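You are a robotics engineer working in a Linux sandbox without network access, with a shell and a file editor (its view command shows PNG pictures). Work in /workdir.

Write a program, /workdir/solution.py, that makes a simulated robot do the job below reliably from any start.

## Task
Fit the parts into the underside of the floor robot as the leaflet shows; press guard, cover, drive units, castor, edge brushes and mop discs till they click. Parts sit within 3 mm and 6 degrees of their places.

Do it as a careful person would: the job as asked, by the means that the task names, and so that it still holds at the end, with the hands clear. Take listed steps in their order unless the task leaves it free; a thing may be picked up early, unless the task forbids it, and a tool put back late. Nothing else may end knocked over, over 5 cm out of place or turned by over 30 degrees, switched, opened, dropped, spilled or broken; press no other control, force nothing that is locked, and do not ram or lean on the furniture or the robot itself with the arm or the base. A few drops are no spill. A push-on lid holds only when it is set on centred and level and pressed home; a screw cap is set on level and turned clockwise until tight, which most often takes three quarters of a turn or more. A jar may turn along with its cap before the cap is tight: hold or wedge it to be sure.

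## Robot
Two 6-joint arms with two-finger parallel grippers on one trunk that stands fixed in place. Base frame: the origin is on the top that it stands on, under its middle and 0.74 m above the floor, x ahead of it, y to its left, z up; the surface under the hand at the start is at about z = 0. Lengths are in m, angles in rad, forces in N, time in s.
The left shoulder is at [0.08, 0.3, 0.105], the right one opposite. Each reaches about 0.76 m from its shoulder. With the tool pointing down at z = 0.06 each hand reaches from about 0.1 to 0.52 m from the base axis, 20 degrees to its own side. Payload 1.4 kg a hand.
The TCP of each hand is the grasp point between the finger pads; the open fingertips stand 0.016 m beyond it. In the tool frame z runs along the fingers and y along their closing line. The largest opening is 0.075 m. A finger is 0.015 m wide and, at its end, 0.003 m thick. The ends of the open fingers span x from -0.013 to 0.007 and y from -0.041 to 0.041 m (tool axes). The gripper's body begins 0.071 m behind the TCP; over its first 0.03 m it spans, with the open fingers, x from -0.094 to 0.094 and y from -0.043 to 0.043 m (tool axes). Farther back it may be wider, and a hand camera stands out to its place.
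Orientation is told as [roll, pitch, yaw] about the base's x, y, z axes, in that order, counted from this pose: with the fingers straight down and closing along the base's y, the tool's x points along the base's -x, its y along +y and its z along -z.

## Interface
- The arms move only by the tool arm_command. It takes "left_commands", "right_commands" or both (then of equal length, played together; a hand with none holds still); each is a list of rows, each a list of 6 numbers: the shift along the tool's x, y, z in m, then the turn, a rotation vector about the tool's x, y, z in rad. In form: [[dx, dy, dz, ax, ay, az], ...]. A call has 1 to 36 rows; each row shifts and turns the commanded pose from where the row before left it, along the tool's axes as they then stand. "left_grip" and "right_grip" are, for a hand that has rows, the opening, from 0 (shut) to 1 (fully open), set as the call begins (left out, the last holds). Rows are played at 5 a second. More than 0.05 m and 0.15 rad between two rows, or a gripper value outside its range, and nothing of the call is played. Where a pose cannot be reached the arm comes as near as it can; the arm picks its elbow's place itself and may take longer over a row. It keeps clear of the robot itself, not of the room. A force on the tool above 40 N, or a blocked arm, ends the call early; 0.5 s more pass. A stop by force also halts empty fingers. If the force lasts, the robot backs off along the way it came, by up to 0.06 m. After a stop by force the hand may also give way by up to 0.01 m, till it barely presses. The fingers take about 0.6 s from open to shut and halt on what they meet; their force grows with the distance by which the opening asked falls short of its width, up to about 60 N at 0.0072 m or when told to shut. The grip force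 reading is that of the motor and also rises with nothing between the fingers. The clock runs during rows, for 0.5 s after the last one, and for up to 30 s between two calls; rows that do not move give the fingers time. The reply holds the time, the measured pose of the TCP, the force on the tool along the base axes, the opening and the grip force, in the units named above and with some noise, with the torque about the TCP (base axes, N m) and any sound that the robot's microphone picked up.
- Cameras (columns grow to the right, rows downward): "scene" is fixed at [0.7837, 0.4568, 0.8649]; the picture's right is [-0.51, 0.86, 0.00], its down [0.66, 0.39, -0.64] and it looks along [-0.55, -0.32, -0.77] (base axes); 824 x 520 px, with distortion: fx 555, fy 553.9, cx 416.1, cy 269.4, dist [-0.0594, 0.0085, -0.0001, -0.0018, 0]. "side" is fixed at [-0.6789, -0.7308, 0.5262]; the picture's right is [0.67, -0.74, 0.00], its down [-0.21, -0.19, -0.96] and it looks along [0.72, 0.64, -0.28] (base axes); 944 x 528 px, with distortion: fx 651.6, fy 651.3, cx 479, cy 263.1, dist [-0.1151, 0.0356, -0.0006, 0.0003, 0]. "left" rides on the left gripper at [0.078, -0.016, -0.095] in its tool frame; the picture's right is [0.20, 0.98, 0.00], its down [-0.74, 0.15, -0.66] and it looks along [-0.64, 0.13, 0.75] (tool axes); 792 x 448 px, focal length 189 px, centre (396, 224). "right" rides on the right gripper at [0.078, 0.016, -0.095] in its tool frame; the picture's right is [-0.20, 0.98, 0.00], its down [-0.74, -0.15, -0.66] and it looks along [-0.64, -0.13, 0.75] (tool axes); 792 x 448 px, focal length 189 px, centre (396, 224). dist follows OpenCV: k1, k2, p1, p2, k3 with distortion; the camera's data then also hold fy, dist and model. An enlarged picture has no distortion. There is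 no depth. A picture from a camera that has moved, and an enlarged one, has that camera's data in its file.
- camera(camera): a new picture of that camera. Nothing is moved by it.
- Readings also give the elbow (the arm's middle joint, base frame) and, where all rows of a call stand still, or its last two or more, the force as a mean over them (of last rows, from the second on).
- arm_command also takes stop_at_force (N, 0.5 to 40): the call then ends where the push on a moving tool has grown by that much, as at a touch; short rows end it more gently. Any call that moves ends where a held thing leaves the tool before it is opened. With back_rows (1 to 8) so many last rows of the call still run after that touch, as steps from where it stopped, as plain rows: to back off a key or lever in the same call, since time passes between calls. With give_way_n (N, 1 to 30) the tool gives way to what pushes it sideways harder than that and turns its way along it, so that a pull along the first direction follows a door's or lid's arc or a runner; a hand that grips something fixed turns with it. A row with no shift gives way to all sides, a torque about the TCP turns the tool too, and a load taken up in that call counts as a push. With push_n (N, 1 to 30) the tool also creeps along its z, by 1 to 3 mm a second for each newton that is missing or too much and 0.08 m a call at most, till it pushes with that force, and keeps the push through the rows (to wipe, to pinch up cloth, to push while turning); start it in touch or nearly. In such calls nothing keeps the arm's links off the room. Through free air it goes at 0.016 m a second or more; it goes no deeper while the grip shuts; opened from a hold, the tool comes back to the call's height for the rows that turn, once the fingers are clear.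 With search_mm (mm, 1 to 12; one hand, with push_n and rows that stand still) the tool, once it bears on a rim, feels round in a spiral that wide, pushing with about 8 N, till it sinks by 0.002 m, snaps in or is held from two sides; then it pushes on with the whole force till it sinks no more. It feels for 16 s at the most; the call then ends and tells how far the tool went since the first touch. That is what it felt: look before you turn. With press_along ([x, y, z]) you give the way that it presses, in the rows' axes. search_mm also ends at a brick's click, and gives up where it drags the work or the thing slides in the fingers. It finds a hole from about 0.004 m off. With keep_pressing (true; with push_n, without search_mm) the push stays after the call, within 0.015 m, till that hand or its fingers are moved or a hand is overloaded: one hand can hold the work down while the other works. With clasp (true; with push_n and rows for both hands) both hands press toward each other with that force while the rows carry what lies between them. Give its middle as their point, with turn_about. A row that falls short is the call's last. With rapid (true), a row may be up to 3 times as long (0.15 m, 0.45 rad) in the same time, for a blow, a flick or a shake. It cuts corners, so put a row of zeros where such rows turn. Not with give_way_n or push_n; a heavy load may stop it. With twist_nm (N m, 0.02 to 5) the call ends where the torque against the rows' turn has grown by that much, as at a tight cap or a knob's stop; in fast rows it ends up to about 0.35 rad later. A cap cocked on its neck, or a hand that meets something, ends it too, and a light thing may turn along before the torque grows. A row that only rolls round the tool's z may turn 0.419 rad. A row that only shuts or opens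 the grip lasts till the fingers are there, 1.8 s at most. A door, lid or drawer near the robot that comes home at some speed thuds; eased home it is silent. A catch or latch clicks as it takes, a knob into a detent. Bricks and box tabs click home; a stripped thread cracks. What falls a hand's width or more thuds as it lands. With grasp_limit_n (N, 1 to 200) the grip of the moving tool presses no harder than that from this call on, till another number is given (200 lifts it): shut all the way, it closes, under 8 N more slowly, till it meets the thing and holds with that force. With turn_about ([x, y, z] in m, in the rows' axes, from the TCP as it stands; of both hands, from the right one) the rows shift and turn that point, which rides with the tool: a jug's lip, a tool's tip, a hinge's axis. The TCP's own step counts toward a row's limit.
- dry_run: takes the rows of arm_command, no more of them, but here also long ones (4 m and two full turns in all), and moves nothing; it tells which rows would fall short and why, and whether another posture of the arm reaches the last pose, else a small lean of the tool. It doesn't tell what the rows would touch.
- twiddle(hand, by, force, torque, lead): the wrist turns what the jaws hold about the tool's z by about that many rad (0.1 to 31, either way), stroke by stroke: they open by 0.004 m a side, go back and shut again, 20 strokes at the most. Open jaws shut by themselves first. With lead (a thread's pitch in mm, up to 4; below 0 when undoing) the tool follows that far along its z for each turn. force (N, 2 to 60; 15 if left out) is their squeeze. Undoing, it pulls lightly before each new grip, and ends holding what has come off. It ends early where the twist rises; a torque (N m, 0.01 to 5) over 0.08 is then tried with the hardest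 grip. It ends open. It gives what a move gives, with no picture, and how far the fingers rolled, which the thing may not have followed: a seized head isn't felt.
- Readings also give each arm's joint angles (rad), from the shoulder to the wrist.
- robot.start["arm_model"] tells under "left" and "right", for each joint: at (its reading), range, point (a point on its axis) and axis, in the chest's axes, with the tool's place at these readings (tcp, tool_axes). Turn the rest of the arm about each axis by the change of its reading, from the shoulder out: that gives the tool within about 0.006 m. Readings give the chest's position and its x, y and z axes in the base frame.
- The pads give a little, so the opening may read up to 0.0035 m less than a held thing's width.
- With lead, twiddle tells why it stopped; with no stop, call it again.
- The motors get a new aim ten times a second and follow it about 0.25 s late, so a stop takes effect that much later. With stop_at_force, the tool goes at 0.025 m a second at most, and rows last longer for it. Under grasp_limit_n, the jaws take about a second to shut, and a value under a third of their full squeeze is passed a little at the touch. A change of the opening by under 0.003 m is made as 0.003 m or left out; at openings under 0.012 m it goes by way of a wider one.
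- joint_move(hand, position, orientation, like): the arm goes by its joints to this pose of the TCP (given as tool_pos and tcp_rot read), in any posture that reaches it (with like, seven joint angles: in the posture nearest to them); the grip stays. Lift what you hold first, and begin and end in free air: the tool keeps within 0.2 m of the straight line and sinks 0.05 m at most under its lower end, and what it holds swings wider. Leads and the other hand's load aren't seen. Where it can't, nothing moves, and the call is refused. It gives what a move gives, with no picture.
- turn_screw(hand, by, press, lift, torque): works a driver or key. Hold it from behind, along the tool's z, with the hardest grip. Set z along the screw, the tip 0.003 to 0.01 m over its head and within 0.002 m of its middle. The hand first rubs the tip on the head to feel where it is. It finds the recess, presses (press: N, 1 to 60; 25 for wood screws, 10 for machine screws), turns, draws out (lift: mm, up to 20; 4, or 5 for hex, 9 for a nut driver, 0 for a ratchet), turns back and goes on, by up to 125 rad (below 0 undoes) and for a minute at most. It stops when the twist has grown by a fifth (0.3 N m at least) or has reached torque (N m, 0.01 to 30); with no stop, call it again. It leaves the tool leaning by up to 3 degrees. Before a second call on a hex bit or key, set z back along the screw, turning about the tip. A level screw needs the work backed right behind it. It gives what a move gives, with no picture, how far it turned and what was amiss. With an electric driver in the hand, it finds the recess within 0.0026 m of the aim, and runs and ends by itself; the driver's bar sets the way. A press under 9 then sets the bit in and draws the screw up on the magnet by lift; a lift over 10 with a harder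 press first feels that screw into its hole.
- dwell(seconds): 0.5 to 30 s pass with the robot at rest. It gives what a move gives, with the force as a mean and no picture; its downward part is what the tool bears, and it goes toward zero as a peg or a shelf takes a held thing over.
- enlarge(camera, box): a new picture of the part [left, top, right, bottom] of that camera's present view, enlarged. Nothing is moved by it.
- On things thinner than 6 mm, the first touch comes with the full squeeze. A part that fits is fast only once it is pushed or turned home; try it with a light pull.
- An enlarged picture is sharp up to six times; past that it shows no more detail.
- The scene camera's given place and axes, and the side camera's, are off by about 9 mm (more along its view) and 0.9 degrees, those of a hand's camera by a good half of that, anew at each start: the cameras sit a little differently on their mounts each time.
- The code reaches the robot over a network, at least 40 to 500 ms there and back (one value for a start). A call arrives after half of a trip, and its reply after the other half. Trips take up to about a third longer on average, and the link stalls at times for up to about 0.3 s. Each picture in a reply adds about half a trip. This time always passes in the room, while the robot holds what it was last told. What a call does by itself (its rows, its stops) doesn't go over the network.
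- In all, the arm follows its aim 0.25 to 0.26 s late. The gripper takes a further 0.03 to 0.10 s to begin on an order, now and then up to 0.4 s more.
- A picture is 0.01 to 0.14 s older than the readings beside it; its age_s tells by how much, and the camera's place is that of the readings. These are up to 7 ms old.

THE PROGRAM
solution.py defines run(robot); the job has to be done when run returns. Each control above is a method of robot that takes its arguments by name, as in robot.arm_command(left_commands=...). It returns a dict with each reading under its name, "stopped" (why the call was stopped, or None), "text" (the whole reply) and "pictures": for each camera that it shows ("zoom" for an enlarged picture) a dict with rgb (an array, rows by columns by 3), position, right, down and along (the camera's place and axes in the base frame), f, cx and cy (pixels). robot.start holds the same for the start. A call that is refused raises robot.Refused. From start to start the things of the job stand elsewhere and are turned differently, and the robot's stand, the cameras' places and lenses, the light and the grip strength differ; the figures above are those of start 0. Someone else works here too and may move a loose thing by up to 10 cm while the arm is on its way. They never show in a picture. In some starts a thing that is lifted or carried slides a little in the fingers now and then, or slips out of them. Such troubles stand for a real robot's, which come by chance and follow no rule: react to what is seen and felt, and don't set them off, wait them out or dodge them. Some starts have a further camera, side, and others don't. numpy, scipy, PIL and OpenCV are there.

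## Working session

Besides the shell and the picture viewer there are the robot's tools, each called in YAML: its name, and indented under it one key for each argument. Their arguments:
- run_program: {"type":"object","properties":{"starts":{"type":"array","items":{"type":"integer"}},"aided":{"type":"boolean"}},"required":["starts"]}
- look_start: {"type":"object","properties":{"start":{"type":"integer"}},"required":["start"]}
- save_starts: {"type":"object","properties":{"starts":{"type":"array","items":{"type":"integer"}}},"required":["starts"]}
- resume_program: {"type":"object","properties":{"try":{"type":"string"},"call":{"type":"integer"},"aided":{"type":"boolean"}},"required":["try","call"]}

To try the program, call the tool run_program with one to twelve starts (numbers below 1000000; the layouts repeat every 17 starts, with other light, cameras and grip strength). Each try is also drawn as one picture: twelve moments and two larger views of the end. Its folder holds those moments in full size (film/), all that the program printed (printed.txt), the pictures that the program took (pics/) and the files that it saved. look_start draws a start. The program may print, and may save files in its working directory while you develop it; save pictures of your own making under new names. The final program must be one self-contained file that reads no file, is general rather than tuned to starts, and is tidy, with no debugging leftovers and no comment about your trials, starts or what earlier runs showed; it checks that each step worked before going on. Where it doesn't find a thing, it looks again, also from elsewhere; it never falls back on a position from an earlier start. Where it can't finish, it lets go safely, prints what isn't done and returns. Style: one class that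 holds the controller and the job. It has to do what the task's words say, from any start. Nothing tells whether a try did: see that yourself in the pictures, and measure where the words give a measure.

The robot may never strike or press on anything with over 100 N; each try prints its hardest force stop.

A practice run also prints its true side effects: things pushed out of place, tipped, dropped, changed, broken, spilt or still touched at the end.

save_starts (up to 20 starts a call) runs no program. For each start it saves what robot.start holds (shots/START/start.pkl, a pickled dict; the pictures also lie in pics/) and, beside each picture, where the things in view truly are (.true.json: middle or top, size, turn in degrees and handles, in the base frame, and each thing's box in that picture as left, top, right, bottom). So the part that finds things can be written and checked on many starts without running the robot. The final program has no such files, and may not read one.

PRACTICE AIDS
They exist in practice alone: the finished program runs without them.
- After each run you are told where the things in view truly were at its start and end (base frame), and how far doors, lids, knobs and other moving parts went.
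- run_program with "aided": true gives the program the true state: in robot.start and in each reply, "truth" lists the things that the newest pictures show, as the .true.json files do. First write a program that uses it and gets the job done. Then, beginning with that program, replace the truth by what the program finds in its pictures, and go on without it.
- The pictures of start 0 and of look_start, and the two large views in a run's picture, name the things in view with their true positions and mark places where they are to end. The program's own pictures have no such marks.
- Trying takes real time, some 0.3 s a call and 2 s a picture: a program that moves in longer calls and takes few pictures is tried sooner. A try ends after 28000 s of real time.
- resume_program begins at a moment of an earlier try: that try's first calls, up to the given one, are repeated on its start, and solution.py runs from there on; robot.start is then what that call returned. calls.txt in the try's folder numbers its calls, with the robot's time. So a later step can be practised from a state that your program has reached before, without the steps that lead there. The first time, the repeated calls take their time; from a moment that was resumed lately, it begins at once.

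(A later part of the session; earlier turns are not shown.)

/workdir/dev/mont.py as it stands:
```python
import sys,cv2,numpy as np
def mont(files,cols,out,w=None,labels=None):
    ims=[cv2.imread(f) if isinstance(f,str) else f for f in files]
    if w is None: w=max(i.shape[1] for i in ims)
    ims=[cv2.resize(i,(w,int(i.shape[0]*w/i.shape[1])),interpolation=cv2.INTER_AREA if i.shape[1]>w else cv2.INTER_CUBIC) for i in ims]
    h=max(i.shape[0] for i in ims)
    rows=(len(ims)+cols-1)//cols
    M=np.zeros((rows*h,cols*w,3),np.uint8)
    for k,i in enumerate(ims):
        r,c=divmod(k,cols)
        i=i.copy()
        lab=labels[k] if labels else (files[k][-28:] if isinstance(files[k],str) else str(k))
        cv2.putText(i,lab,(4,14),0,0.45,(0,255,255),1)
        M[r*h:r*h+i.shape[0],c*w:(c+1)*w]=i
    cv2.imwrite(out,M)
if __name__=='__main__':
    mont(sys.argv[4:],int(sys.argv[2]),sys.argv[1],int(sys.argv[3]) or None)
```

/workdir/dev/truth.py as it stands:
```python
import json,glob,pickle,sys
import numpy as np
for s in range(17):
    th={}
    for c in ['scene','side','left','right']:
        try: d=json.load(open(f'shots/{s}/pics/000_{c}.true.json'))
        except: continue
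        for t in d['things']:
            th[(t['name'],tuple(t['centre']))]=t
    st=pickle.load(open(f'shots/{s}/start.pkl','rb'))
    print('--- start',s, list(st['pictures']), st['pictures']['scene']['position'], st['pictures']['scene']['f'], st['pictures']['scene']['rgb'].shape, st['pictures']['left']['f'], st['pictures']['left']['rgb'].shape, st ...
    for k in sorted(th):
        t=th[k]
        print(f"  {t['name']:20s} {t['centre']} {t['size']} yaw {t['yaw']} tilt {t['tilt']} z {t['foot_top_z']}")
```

View /workdir/tmp/m1.png

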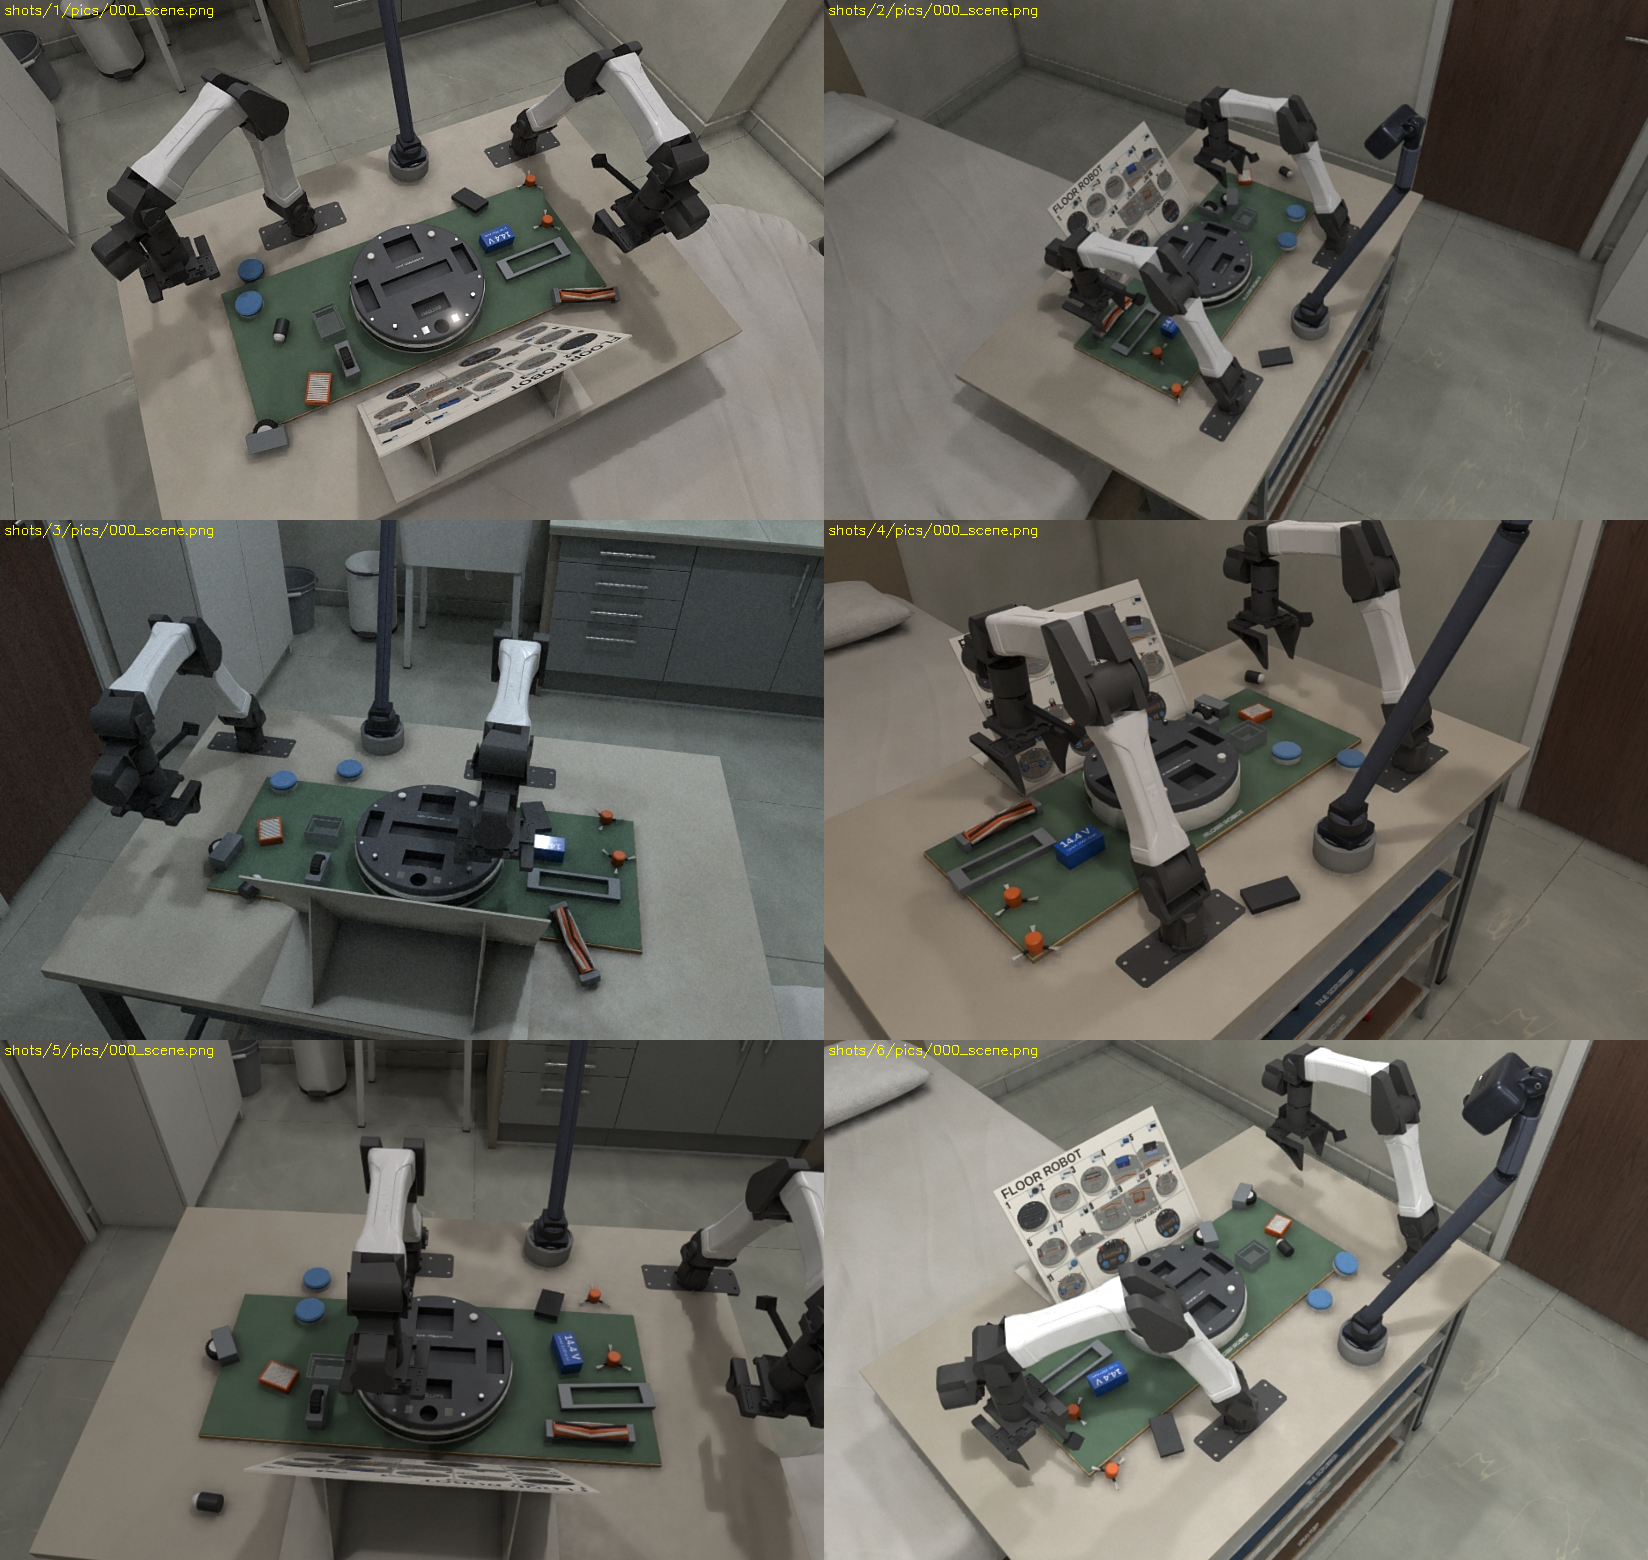

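View /workdir/tmp/m2.png

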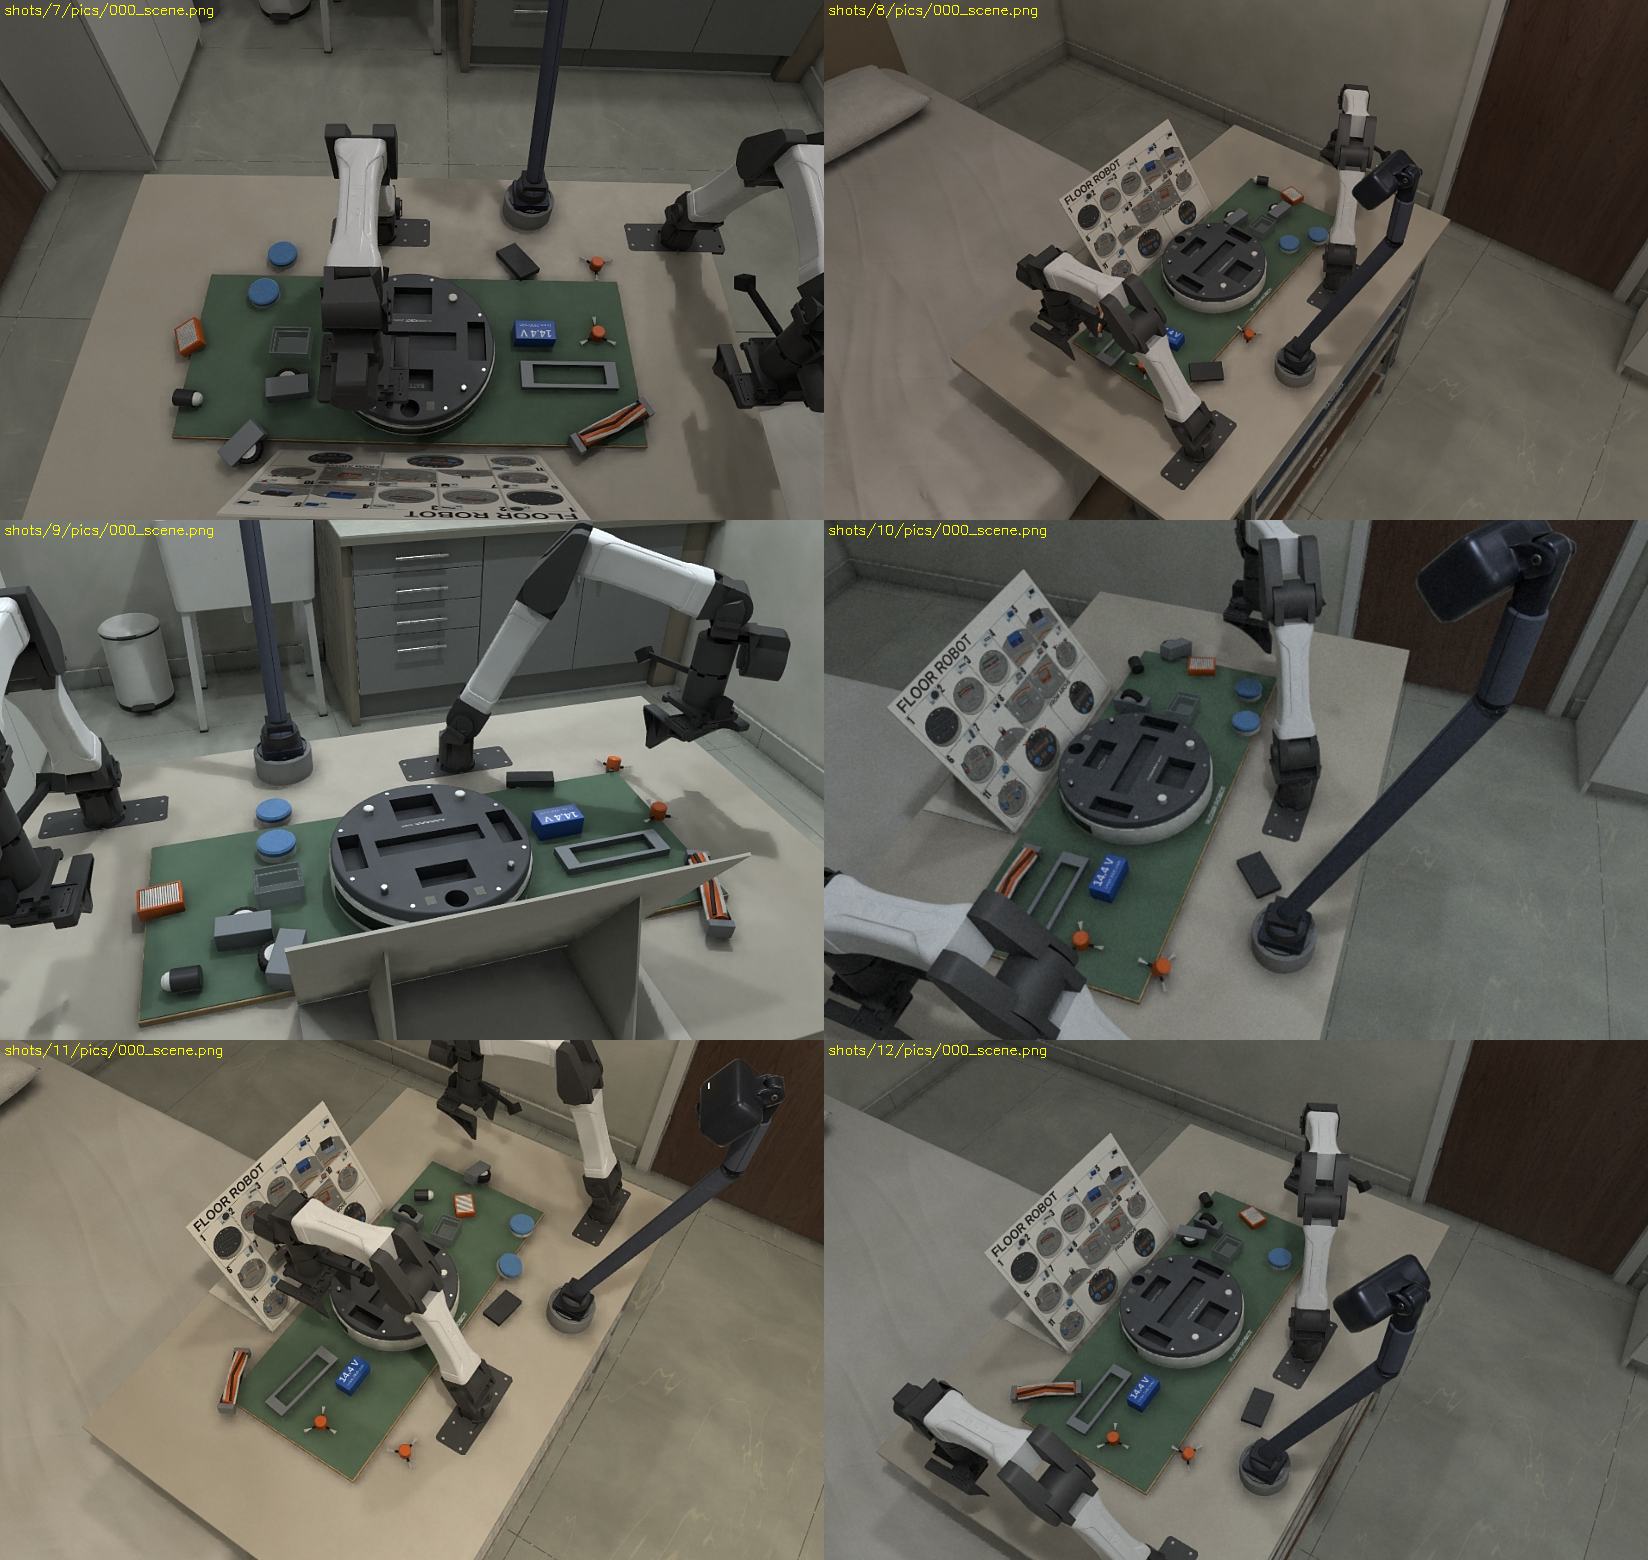

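View /workdir/tmp/m3.png

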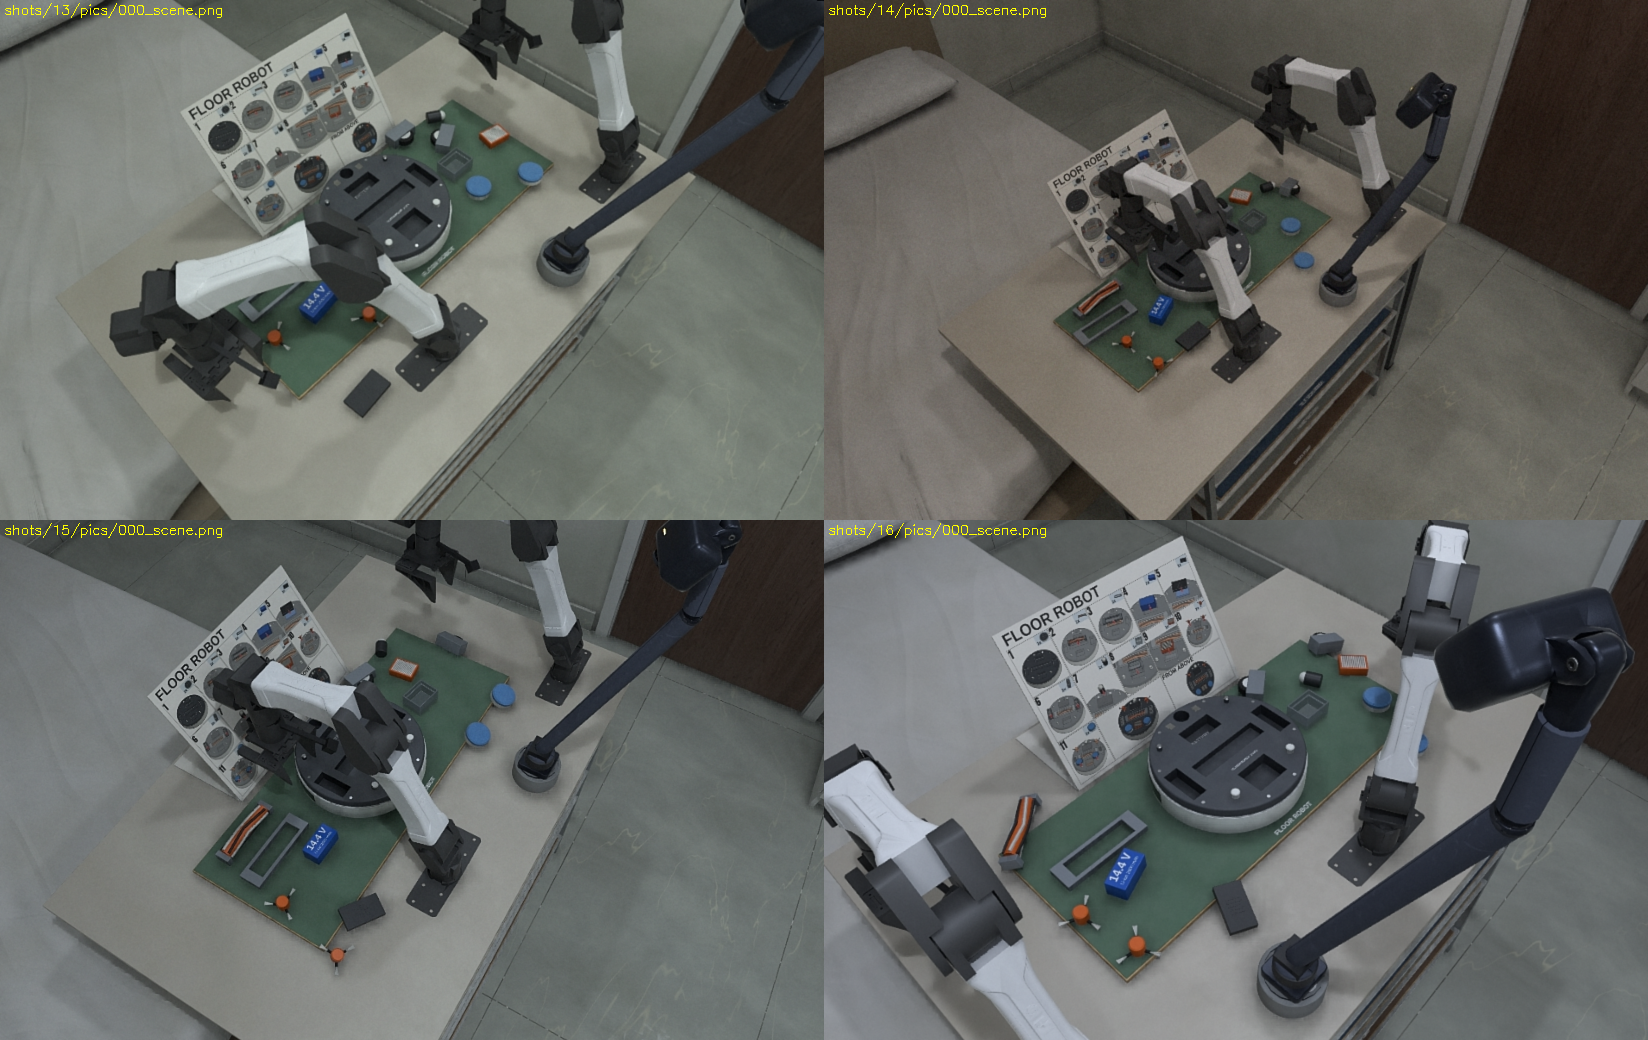

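```bash
cd /workdir; cat > solution.py <<'E'
import cv2, os, time
def run(robot):
    def z(name, cam, box):
        t=time.time()
        r = robot.enlarge(camera=cam, box=box)
        p = r['pictures']['zoom']
        print(name, {k:(v if k!='rgb' else v.shape) for k,v in p.items()}, r.get('t'), time.time()-t)
        cv2.imwrite(name+'.png', p['rgb'][:,:,::-1])
        return r
    r=z('leaf','scene',[160,10,420,280])
    print(r['text'], list(r))
    z('leaf1','scene',[160,80,290,190])
    z('leaf2','scene',[270,20,400,130])
    z('leaf3','scene',[190,160,320,270])
    z('leaf4','scene',[280,100,410,210])
    z('robot','scene',[315,165,495,320])
    z('pa','scene',[400,105,570,215])
    z('pb','scene',[170,265,350,400])
    z('pc','scene',[230,350,450,470])
    print(os.getcwd(), os.cpu_count())
E
```

```text
(no output)
```

run_program:
  starts: [16]

```text
start 16: the program ran to its end; ended at 3 s after 9 calls; force stops 0; side effects: none; picture: runs/002_start16/film.png
truly, at the start (base frame, m): floor robot middle [0.343, -0.23, 0.049], turned -90.0 degrees; brush roller middle [0.5, 0.107, 0.026], turned 132.0 degrees; battery pack middle [0.303, 0.046, 0.028], turned -67.0 degrees; dust box middle [0.33, -0.44, 0.029], turned -90.0 degrees; filter cassette middle [0.351, -0.617, 0.022], turned 42.0 degrees; roller guard middle [0.375, 0.04, 0.019], turned -90.0 degrees; battery cover middle [0.143, -0.034, 0.013], turned 154.0 degrees; drive unit middle [0.456, -0.418, 0.026], turned 35.0 degrees; edge brush middle [0.292, 0.138, 0.023], turned -82.0 degrees; mop disc middle [0.139, -0.523, 0.011], turned -41.0 degrees; drive unit middle [0.444, -0.635, 0.023], turned -90.0 degrees; edge brush middle [0.205, 0.112, 0.023], turned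 54.0 degrees; mop disc middle [0.253, -0.564, 0.023], turned 140.0 degrees; ball castor middle [0.385, -0.517, 0.026], turned 114.0 degrees; floor robot board middle [0.335, -0.23, 0.006], turned -90.0 degrees
truly, at the end (base frame, m): floor robot middle [0.343, -0.23, 0.049], turned -90.0 degrees; brush roller middle [0.5, 0.107, 0.026], turned 132.0 degrees; battery pack middle [0.303, 0.046, 0.028], turned -67.0 degrees; dust box middle [0.33, -0.44, 0.029], turned -90.0 degrees; filter cassette middle [0.351, -0.617, 0.022], turned 42.0 degrees; roller guard middle [0.375, 0.04, 0.019], turned -90.0 degrees; battery cover middle [0.143, -0.034, 0.013], turned 154.0 degrees; drive unit middle [0.456, -0.418, 0.026], turned 35.0 degrees; edge brush middle [0.292, 0.138, 0.023], turned -82.0 degrees; mop disc middle [0.139, -0.523, 0.011], turned -41.0 degrees; drive unit middle [0.444, -0.635, 0.023], turned -90.0 degrees; edge brush middle [0.205, 0.112, 0.023], turned 54.0 degrees; mop disc middle [0.253, -0.564, 0.023], turned 140.0 degrees; ball castor middle [0.385, -0.517, 0.026], turned 114.0 degrees; floor robot board middle [0.335, -0.23, 0.006], turned -90.0 degrees
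 824, 3)} None 0.5970401763916016
1.88 times; it has an f, cx and cy of its own ['stopped', 'text', '1.88 times; it has an f, cx and cy of its own', 'pictures']
leaf1 {'position': array([-0.2056,  0.3481,  0.931 ]), 'right': array([-0.7212, -0.6927,  0.    ]), 'down': array([-0.5301,  0.5518, -0.6438]), 'along': array([ 0.446 , -0.4643, -0.7652]), 'f': 3117.4, 'cx': 1299.8, 'cy': 885.0, 'age_s': 0.023, 'rgb': (517, 824, 3)} None 0.5241625308990479
leaf2 {'position': array([-0.2056,  0.3481,  0.931 ]), 'right': array([-0.7212, -0.6927,  0.    ]), 'down': array([-0.5301,  0.5518, -0.6438]), 'along': array([ 0.446 , -0.4643, -0.7652]), 'f': 3112.6, 'cx': 788.0, 'cy': 1161.9, 'age_s': 0.046, 'rgb': (517, 824, 3)} None 0.5442862510681152
leaf3 {'position': array([-0.2056,  0.3481,  0.931 ]), 'right': array([-0.7212, -0.6927,  0.    ]), 'down': array([-0.5301,  0.5518, -0.6438]), 'along': array([ 0.446 , -0.4643, -0.7652]), 'f': 3151.4, 'cx': 1166.0, 'cy': 514.5, 'age_s': 0.026, 'rgb': (517, 824, 3)} None 0.4981706142425537
leaf4 {'position': array([-0.2056,  0.3481,  0.931 ]), 'right': array([-0.7212, -0.6927,  0.    ]), 'down': array([-0.5301,  0.5518, -0.6438]), 'along': array([ 0.446 , -0.4643, -0.7652]), 'f': 3149.0, 'cx': 744.4, 'cy': 794.8, 'age_s': 0.039, 'rgb': (517, 824, 3)} None 0.479555606842041
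robot {'position': array([-0.2056,  0.3481,  0.931 ]), 'right': array([-0.7212, -0.6927,  0.    ]), 'down': array([-0.5301,  0.5518, -0.6438]), 'along': array([ 0.446 , -0.4643, -0.7652]), 'f': 2247.0, 'cx': 448.6, 'cy': 348.3, 'age_s': 0.028, 'rgb': (517, 824, 3)} None 0.5250306129455566
pa {'position': array([-0.2056,  0.3481,  0.931 ]), 'right': array([-0.7212, -0.6927,  0.    ]), 'down': array([-0.5301,  0.5518, -0.6438]), 'along': array([ 0.446 , -0.4643, -0.7652]), 'f': 3139.2, 'cx': 89.1, 'cy': 770.6, 'age_s': 0.018, 'rgb': (517, 824, 3)} None 0.552546501159668
pb {'position': array([-0.2056,  0.3481,  0.931 ]), 'right': array([-0.7212, -0.6927,  0.    ]), 'down': array([-0.5301,  0.5518, -0.6438]), 'along': array([ 0.446 , -0.4643, -0.7652]), 'f': 2563.6, 'cx': 1007.5, 'cy': 16.7, 'age_s': 0.031, 'rgb': (517, 824, 3)} None 0.5137004852294922
pc {'position': array([-0.2056,  0.3481,  0.931 ]), 'right': array([-0.7212, -0.6927,  0.    ]), 'down': array([-0.5301,  0.5518, -0.6438]), 'along': array([ 0.446 , -0.4643, -0.7652]), 'f': 2512.4, 'cx': 696.8, 'cy': -268.5, 'age_s': 0.034, 'rgb': (517, 824, 3)} None 0.466078519821167
/workdir/runs/002_start16 2
```

save_starts:
  starts: [17,18,19,34,35,1003]

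```text
shots/17: start.pkl, pics/000_scene.true.json, pics/000_right.true.json, pics/000_left.true.json, pics/000_side.true.json
shots/18: start.pkl, pics/000_scene.true.json, pics/000_right.true.json, pics/000_left.true.json, pics/000_side.true.json
shots/19: start.pkl, pics/000_scene.true.json, pics/000_right.true.json, pics/000_left.true.json, pics/000_side.true.json
shots/34: start.pkl, pics/000_scene.true.json, pics/000_right.true.json, pics/000_left.true.json, pics/000_side.true.json
shots/35: start.pkl, pics/000_scene.true.json, pics/000_right.true.json, pics/000_left.true.json, pics/000_side.true.json
shots/1003: start.pkl, pics/000_scene.true.json, pics/000_right.true.json, pics/000_left.true.json, pics/000_side.true.json
```

```bash
cd /workdir; ls runs/002_start16 runs/002_start16/pics; cd runs/002_start16; python3 ../../dev/mont.py ../../tmp/m1.png 2 824 leaf1.png leaf2.png leaf3.png leaf4.png;  python3 ../../dev/mont.py ../../tmp/m2.png 2 824 robot.png pa.png pb.png pc.png; cd /workdir; python3 - <<'E'
import json,pickle
for s in (0,17,34,1003,1,18,35,2,19):
    d=json.load(open(f'shots/{s}/pics/000_scene.true.json'))
    st=pickle.load(open(f'shots/{s}/start.pkl','rb'))
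    print(s,[ (t['name'][:7],t['centre'],t['yaw']) for t in d['things'][:3]], st['pictures']['scene']['position'], st['pictures']['scene']['f'], st['pictures']['left']['f'],list(st['pictures']))
E
```

```text
runs/002_start16:
calls.txt
film
film.png
leaf.png
leaf1.png
leaf2.png
leaf3.png
leaf4.png
pa.png
pb.png
pc.png
pics
printed.txt
robot.png
solution.py

runs/002_start16/pics:
000_left.json
000_left.png
000_right.json
000_right.png
000_scene.json
000_scene.png
000_side.json
000_side.png
001_zoom.json
001_zoom.png
002_zoom.json
002_zoom.png
003_zoom.json
003_zoom.png
004_zoom.json
004_zoom.png
005_zoom.json
005_zoom.png
006_zoom.json
006_zoom.png
007_zoom.json
007_zoom.png
008_zoom.json
008_zoom.png
009_zoom.json
009_zoom.png
0 [('floor r', [0.343, 0.17, 0.049], -90.0), ('brush r', [0.455, 0.416, 0.028], 101.0), ('battery', [0.292, 0.421, 0.028], 178.0)] [0.7837 0.4568 0.8649] 555.0 189.1 ['scene', 'right', 'left', 'side']
17 [('floor r', [0.343, 0.17, 0.049], -90.0), ('brush r', [0.455, 0.416, 0.028], 101.0), ('battery', [0.292, 0.421, 0.028], 178.0)] [0.8947 0.503  1.2235] 676.2 189.1 ['scene', 'right', 'left', 'side']
34 [('floor r', [0.343, 0.17, 0.049], -90.0), ('brush r', [0.455, 0.416, 0.028], 101.0), ('battery', [0.292, 0.421, 0.028], 178.0)] [1.0354 0.3507 1.1605] 676.2 189.1 ['scene', 'right', 'left', 'side']
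1003 [('floor r', [0.343, 0.17, 0.049], -90.0), ('brush r', [0.455, 0.416, 0.028], 101.0), ('battery', [0.292, 0.421, 0.028], 178.0)] [0.8484 0.3047 0.8612] 584.4 189.1 ['scene', 'right', 'left', 'side']
1 [('floor r', [0.337, -0.132, 0.049], -91.0), ('brush r', [0.5, 0.19, 0.025], -109.0), ('battery', [0.297, 0.083, 0.028], -91.0)] [ 0.7768 -0.3522  0.9787] 501.4 189.1 ['scene', 'right', 'left', 'side']
18 [('floor r', [0.337, -0.132, 0.049], -91.0), ('brush r', [0.5, 0.19, 0.025], -109.0), ('battery', [0.297, 0.083, 0.028], -91.0)] [ 0.9092 -0.205   0.8981] 621.5 189.1 ['scene', 'right', 'left', 'side']
35 [('floor r', [0.337, -0.132, 0.049], -91.0), ('brush r', [0.5, 0.19, 0.025], -109.0), ('battery', [0.297, 0.083, 0.028], -91.0)] [-0.2422  0.8271  0.9866] 676.2 189.1 ['scene', 'right', 'left', 'side']
2 [('floor r', [0.342, -0.017, 0.049], 95.0), ('brush r', [0.45, 0.24, 0.028], -90.0), ('battery', [0.3, 0.185, 0.028], -90.0)] [-0.3775  1.0111  1.4257] 676.2 189.1 ['scene', 'right', 'left', 'side']
19 [('floor r', [0.342, -0.017, 0.049], 95.0), ('brush r', [0.45, 0.24, 0.028], -90.0), ('battery', [0.3, 0.185, 0.028], -90.0)] [-0.2234  0.6842  0.6784] 599.1 189.1 ['scene', 'right', 'left', 'side']
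```

View /workdir/tmp/m1.png

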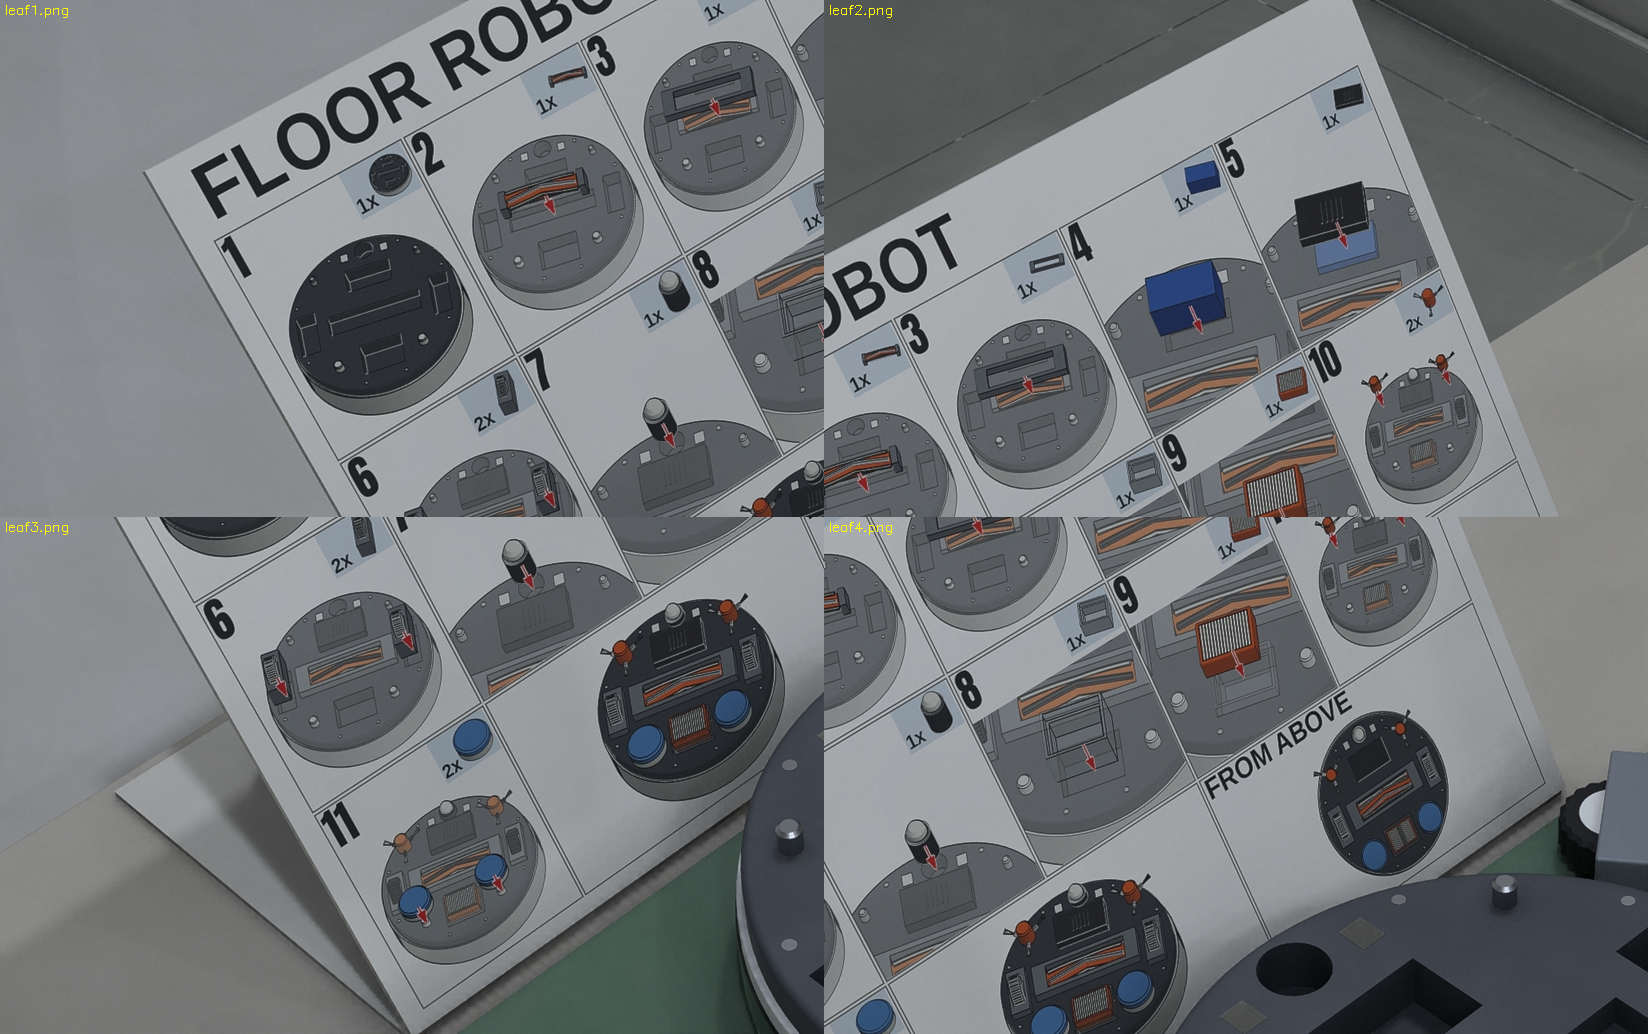

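View /workdir/tmp/m2.png

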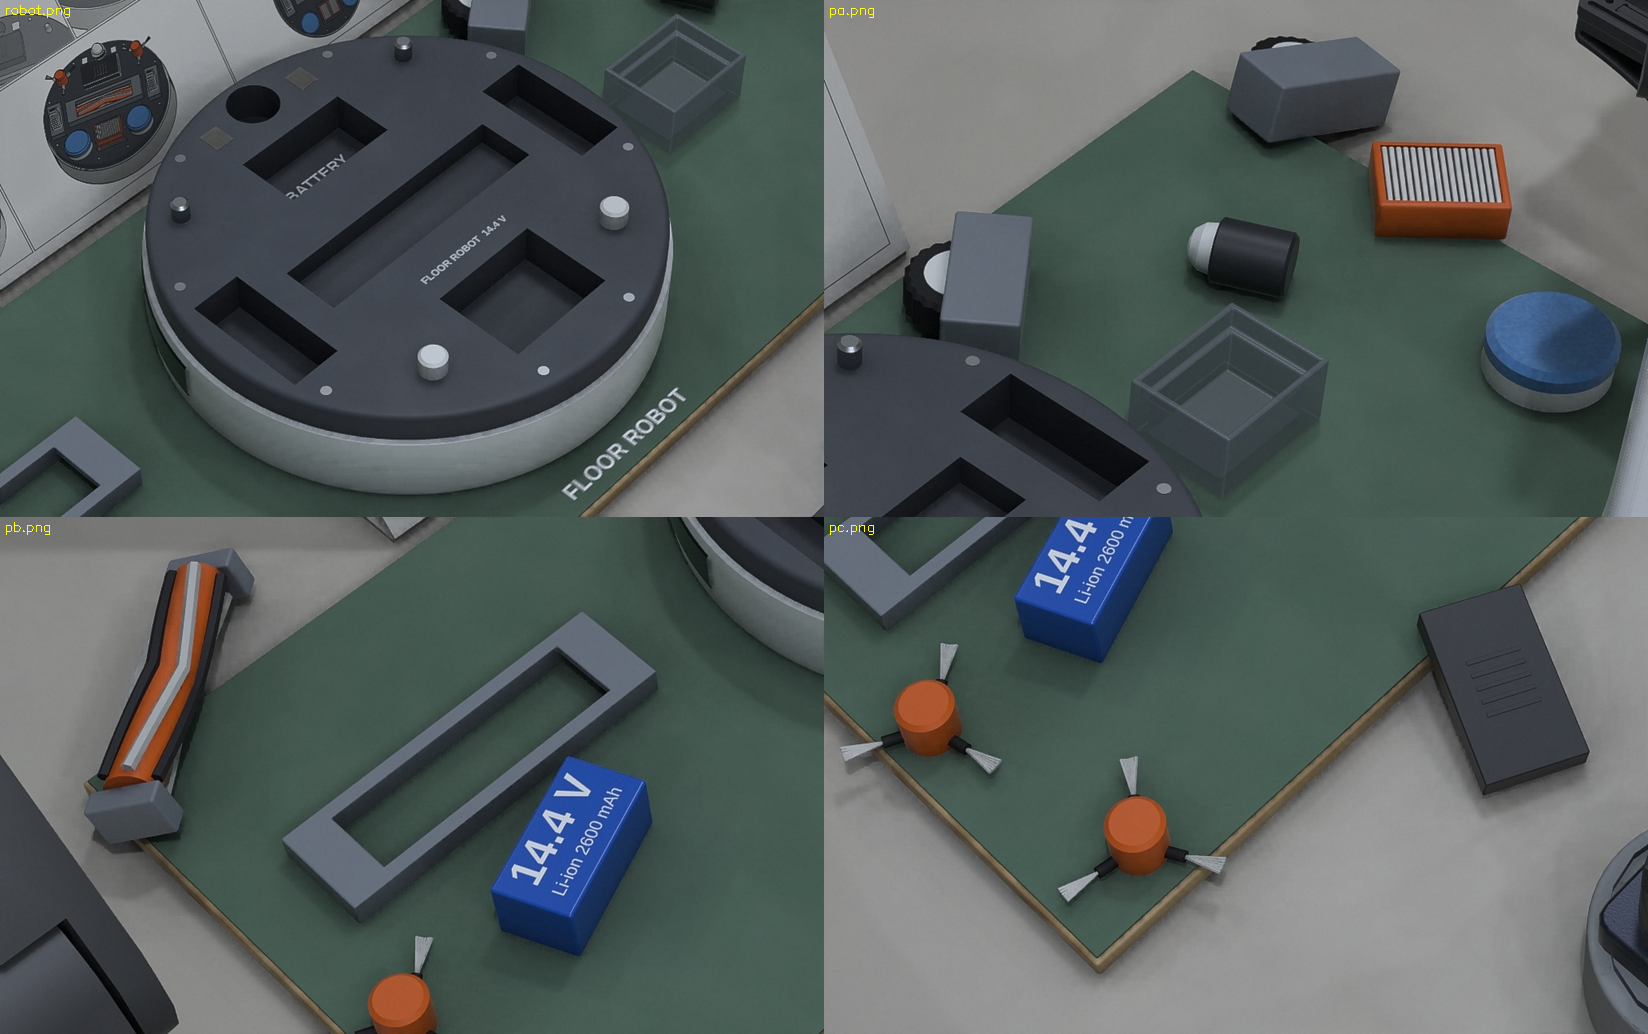

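```bash
cd /workdir
cat > dev/kin.py <<'E'
import numpy as np
from scipy.spatial.transform import Rotation as Rot
DOWN=np.diag([-1.,1,-1])
def rot(v):
    v=np.asarray(v,float); a=np.linalg.norm(v)
    if a<1e-12: return np.eye(3)
    k=v/a; K=np.array([[0,-k[2],k[1]],[k[2],0,-k[0]],[-k[1],k[0],0]])
    return np.eye(3)+np.sin(a)*K+(1-np.cos(a))*K@K
def log(R): return Rot.from_matrix(R).as_rotvec()
def pose(R=None,p=(0,0,0)):
    T=np.eye(4)
    if R is not None: T[:3,:3]=R
    T[:3,3]=p; return T
def inv(T):
    return pose(T[:3,:3].T,-T[:3,:3].T@T[:3,3])
def rpy2R(r): return Rot.from_euler('xyz',r).as_matrix()@DOWN
def R2rpy(R): return Rot.from_matrix(R@DOWN).as_euler('xyz')
def ortho(R):
    u,_,v=np.linalg.svd(R); return u@v
J=[0,1,3,4,5,6]
class Arm:
    def __init__(s,start,h):
        m=start['arm_model'][h]; c=np.array([0,0,round(start['chest position'][2],3)])
        s.q0=np.array(m['at'])[J]; s.lim=np.array(m['range'])[J]
        s.pt=np.array(m['point'])[J]+c; s.ax=np.array(m['axis'])[J]; s.ax/=np.linalg.norm(s.ax,axis=1)[:,None]
        s.T0=pose(ortho(np.array(m['tool_axes']).T),np.array(m['tcp'])+c)
    def chain(s,q):
        T=np.eye(4); out=[]
        for i in range(6):
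            R=rot(s.ax[i]*(q[i]-s.q0[i])); T=T@pose(R,s.pt[i]-R@s.pt[i]); out.append(T)
        return out
    def fk(s,q): return s.chain(q)[-1]@s.T0
    def jac(s,q):
        ch=s.chain(q); T=ch[-1]@s.T0; Jm=np.zeros((6,6))
        for i in range(6):
            a=ch[i][:3,:3]@s.ax[i]; p=ch[i][:3,:3]@s.pt[i]+ch[i][:3,3]
            Jm[:3,i]=np.cross(a,T[:3,3]-p); Jm[3:,i]=a
        return T,Jm
    def ik(s,T,q=None):
        q=(s.q0 if q is None else q).copy()
        for _ in range(60):
            F,Jm=s.jac(q); e=np.r_[T[:3,3]-F[:3,3],0.2*log(T[:3,:3]@F[:3,:3].T)]; Jm[3:]*=0.2
            if np.linalg.norm(e)<1e-6: return q
            d=np.linalg.solve(Jm.T@Jm+1e-5*np.eye(6),Jm.T@e); d*=min(1,0.3/np.abs(d).max())
            q=np.clip(q+d,s.lim[:,0],s.lim[:,1])
        return None
def reading(r,h): return pose(rpy2R(r[h+'_tcp_rot']),r[h+'_tool_pos'])
def rows(A,B,step=0.03,turn=0.12,n=None):
    p=B[:3,3]-A[:3,3]; w=log(A[:3,:3].T@B[:3,:3])
    n=n or max(1,int(np.ceil(max(np.linalg.norm(p)/step,np.linalg.norm(w)/turn))))
    return [list(map(float,np.r_[(A[:3,:3]@rot(w*i/n)).T@p/n,w/n])) for i in range(n)]
E
cat > solution.py <<'E'
import sys,time,pickle
sys.path.insert(0,'/workdir/dev')
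from kin import *
np.set_printoptions(precision=4,suppress=True,linewidth=200)
def run(robot):
    h='left'; A=Arm(robot.start,h)
    def show(tag,r,C):
        T=reading(r,h); q=np.array(r[h+'_joint angles'])[J]; F=A.fk(q); qc=A.ik(C,q)
        print(tag,'t',r['t'],'err mm',np.round((T[:3,3]-C[:3,3])*1e3,1),'dq mrad',None if qc is None else np.round((q-qc)*1e3),'fk',np.round((F[:3,3]-T[:3,3])*1e3,1),'F',r[h+'_wrist_force'],r['stopped'],list(r.get('pictures',{})),round(time.time()-t0,1))
    t0=time.time()
    C=pose(DOWN,[0.33,0.3,0.15])
    r=robot.joint_move(hand=h,position=C[:3,3].tolist(),orientation=[0,0,0]); show('jm',r,C); print(r['text'])
    r=robot.dwell(seconds=1); show('dwell',r,C)
    def mv(d,n=None,tail=0):
        nonlocal C
        B=C.copy(); B[:3,3]+=d
        r=robot.arm_command(left_commands=rows(C,B,n=n)+[[0]*6]*tail); C=B; show(str(d),r,C); return r
    r=mv([0,0,0]); print(r['text'])
    mv([0,0.03,0]); mv([0,0,0]); mv([0,-0.03,0]); mv([0,0,0])
    for i in range(6): mv([0,0.002,0])
    mv([0.03,0,0]); mv([-0.03,0,0])
    for i in range(6): mv([0.002,0,0])
    mv([0,0,-0.03]); mv([0,0,0.03])
    for i in range(6): mv([0,0,-0.002])
    r=robot.dry_run(left_commands=[[-0.3,0,0,0,0,0]]); print(r)
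E
```

```text
(no output)
```

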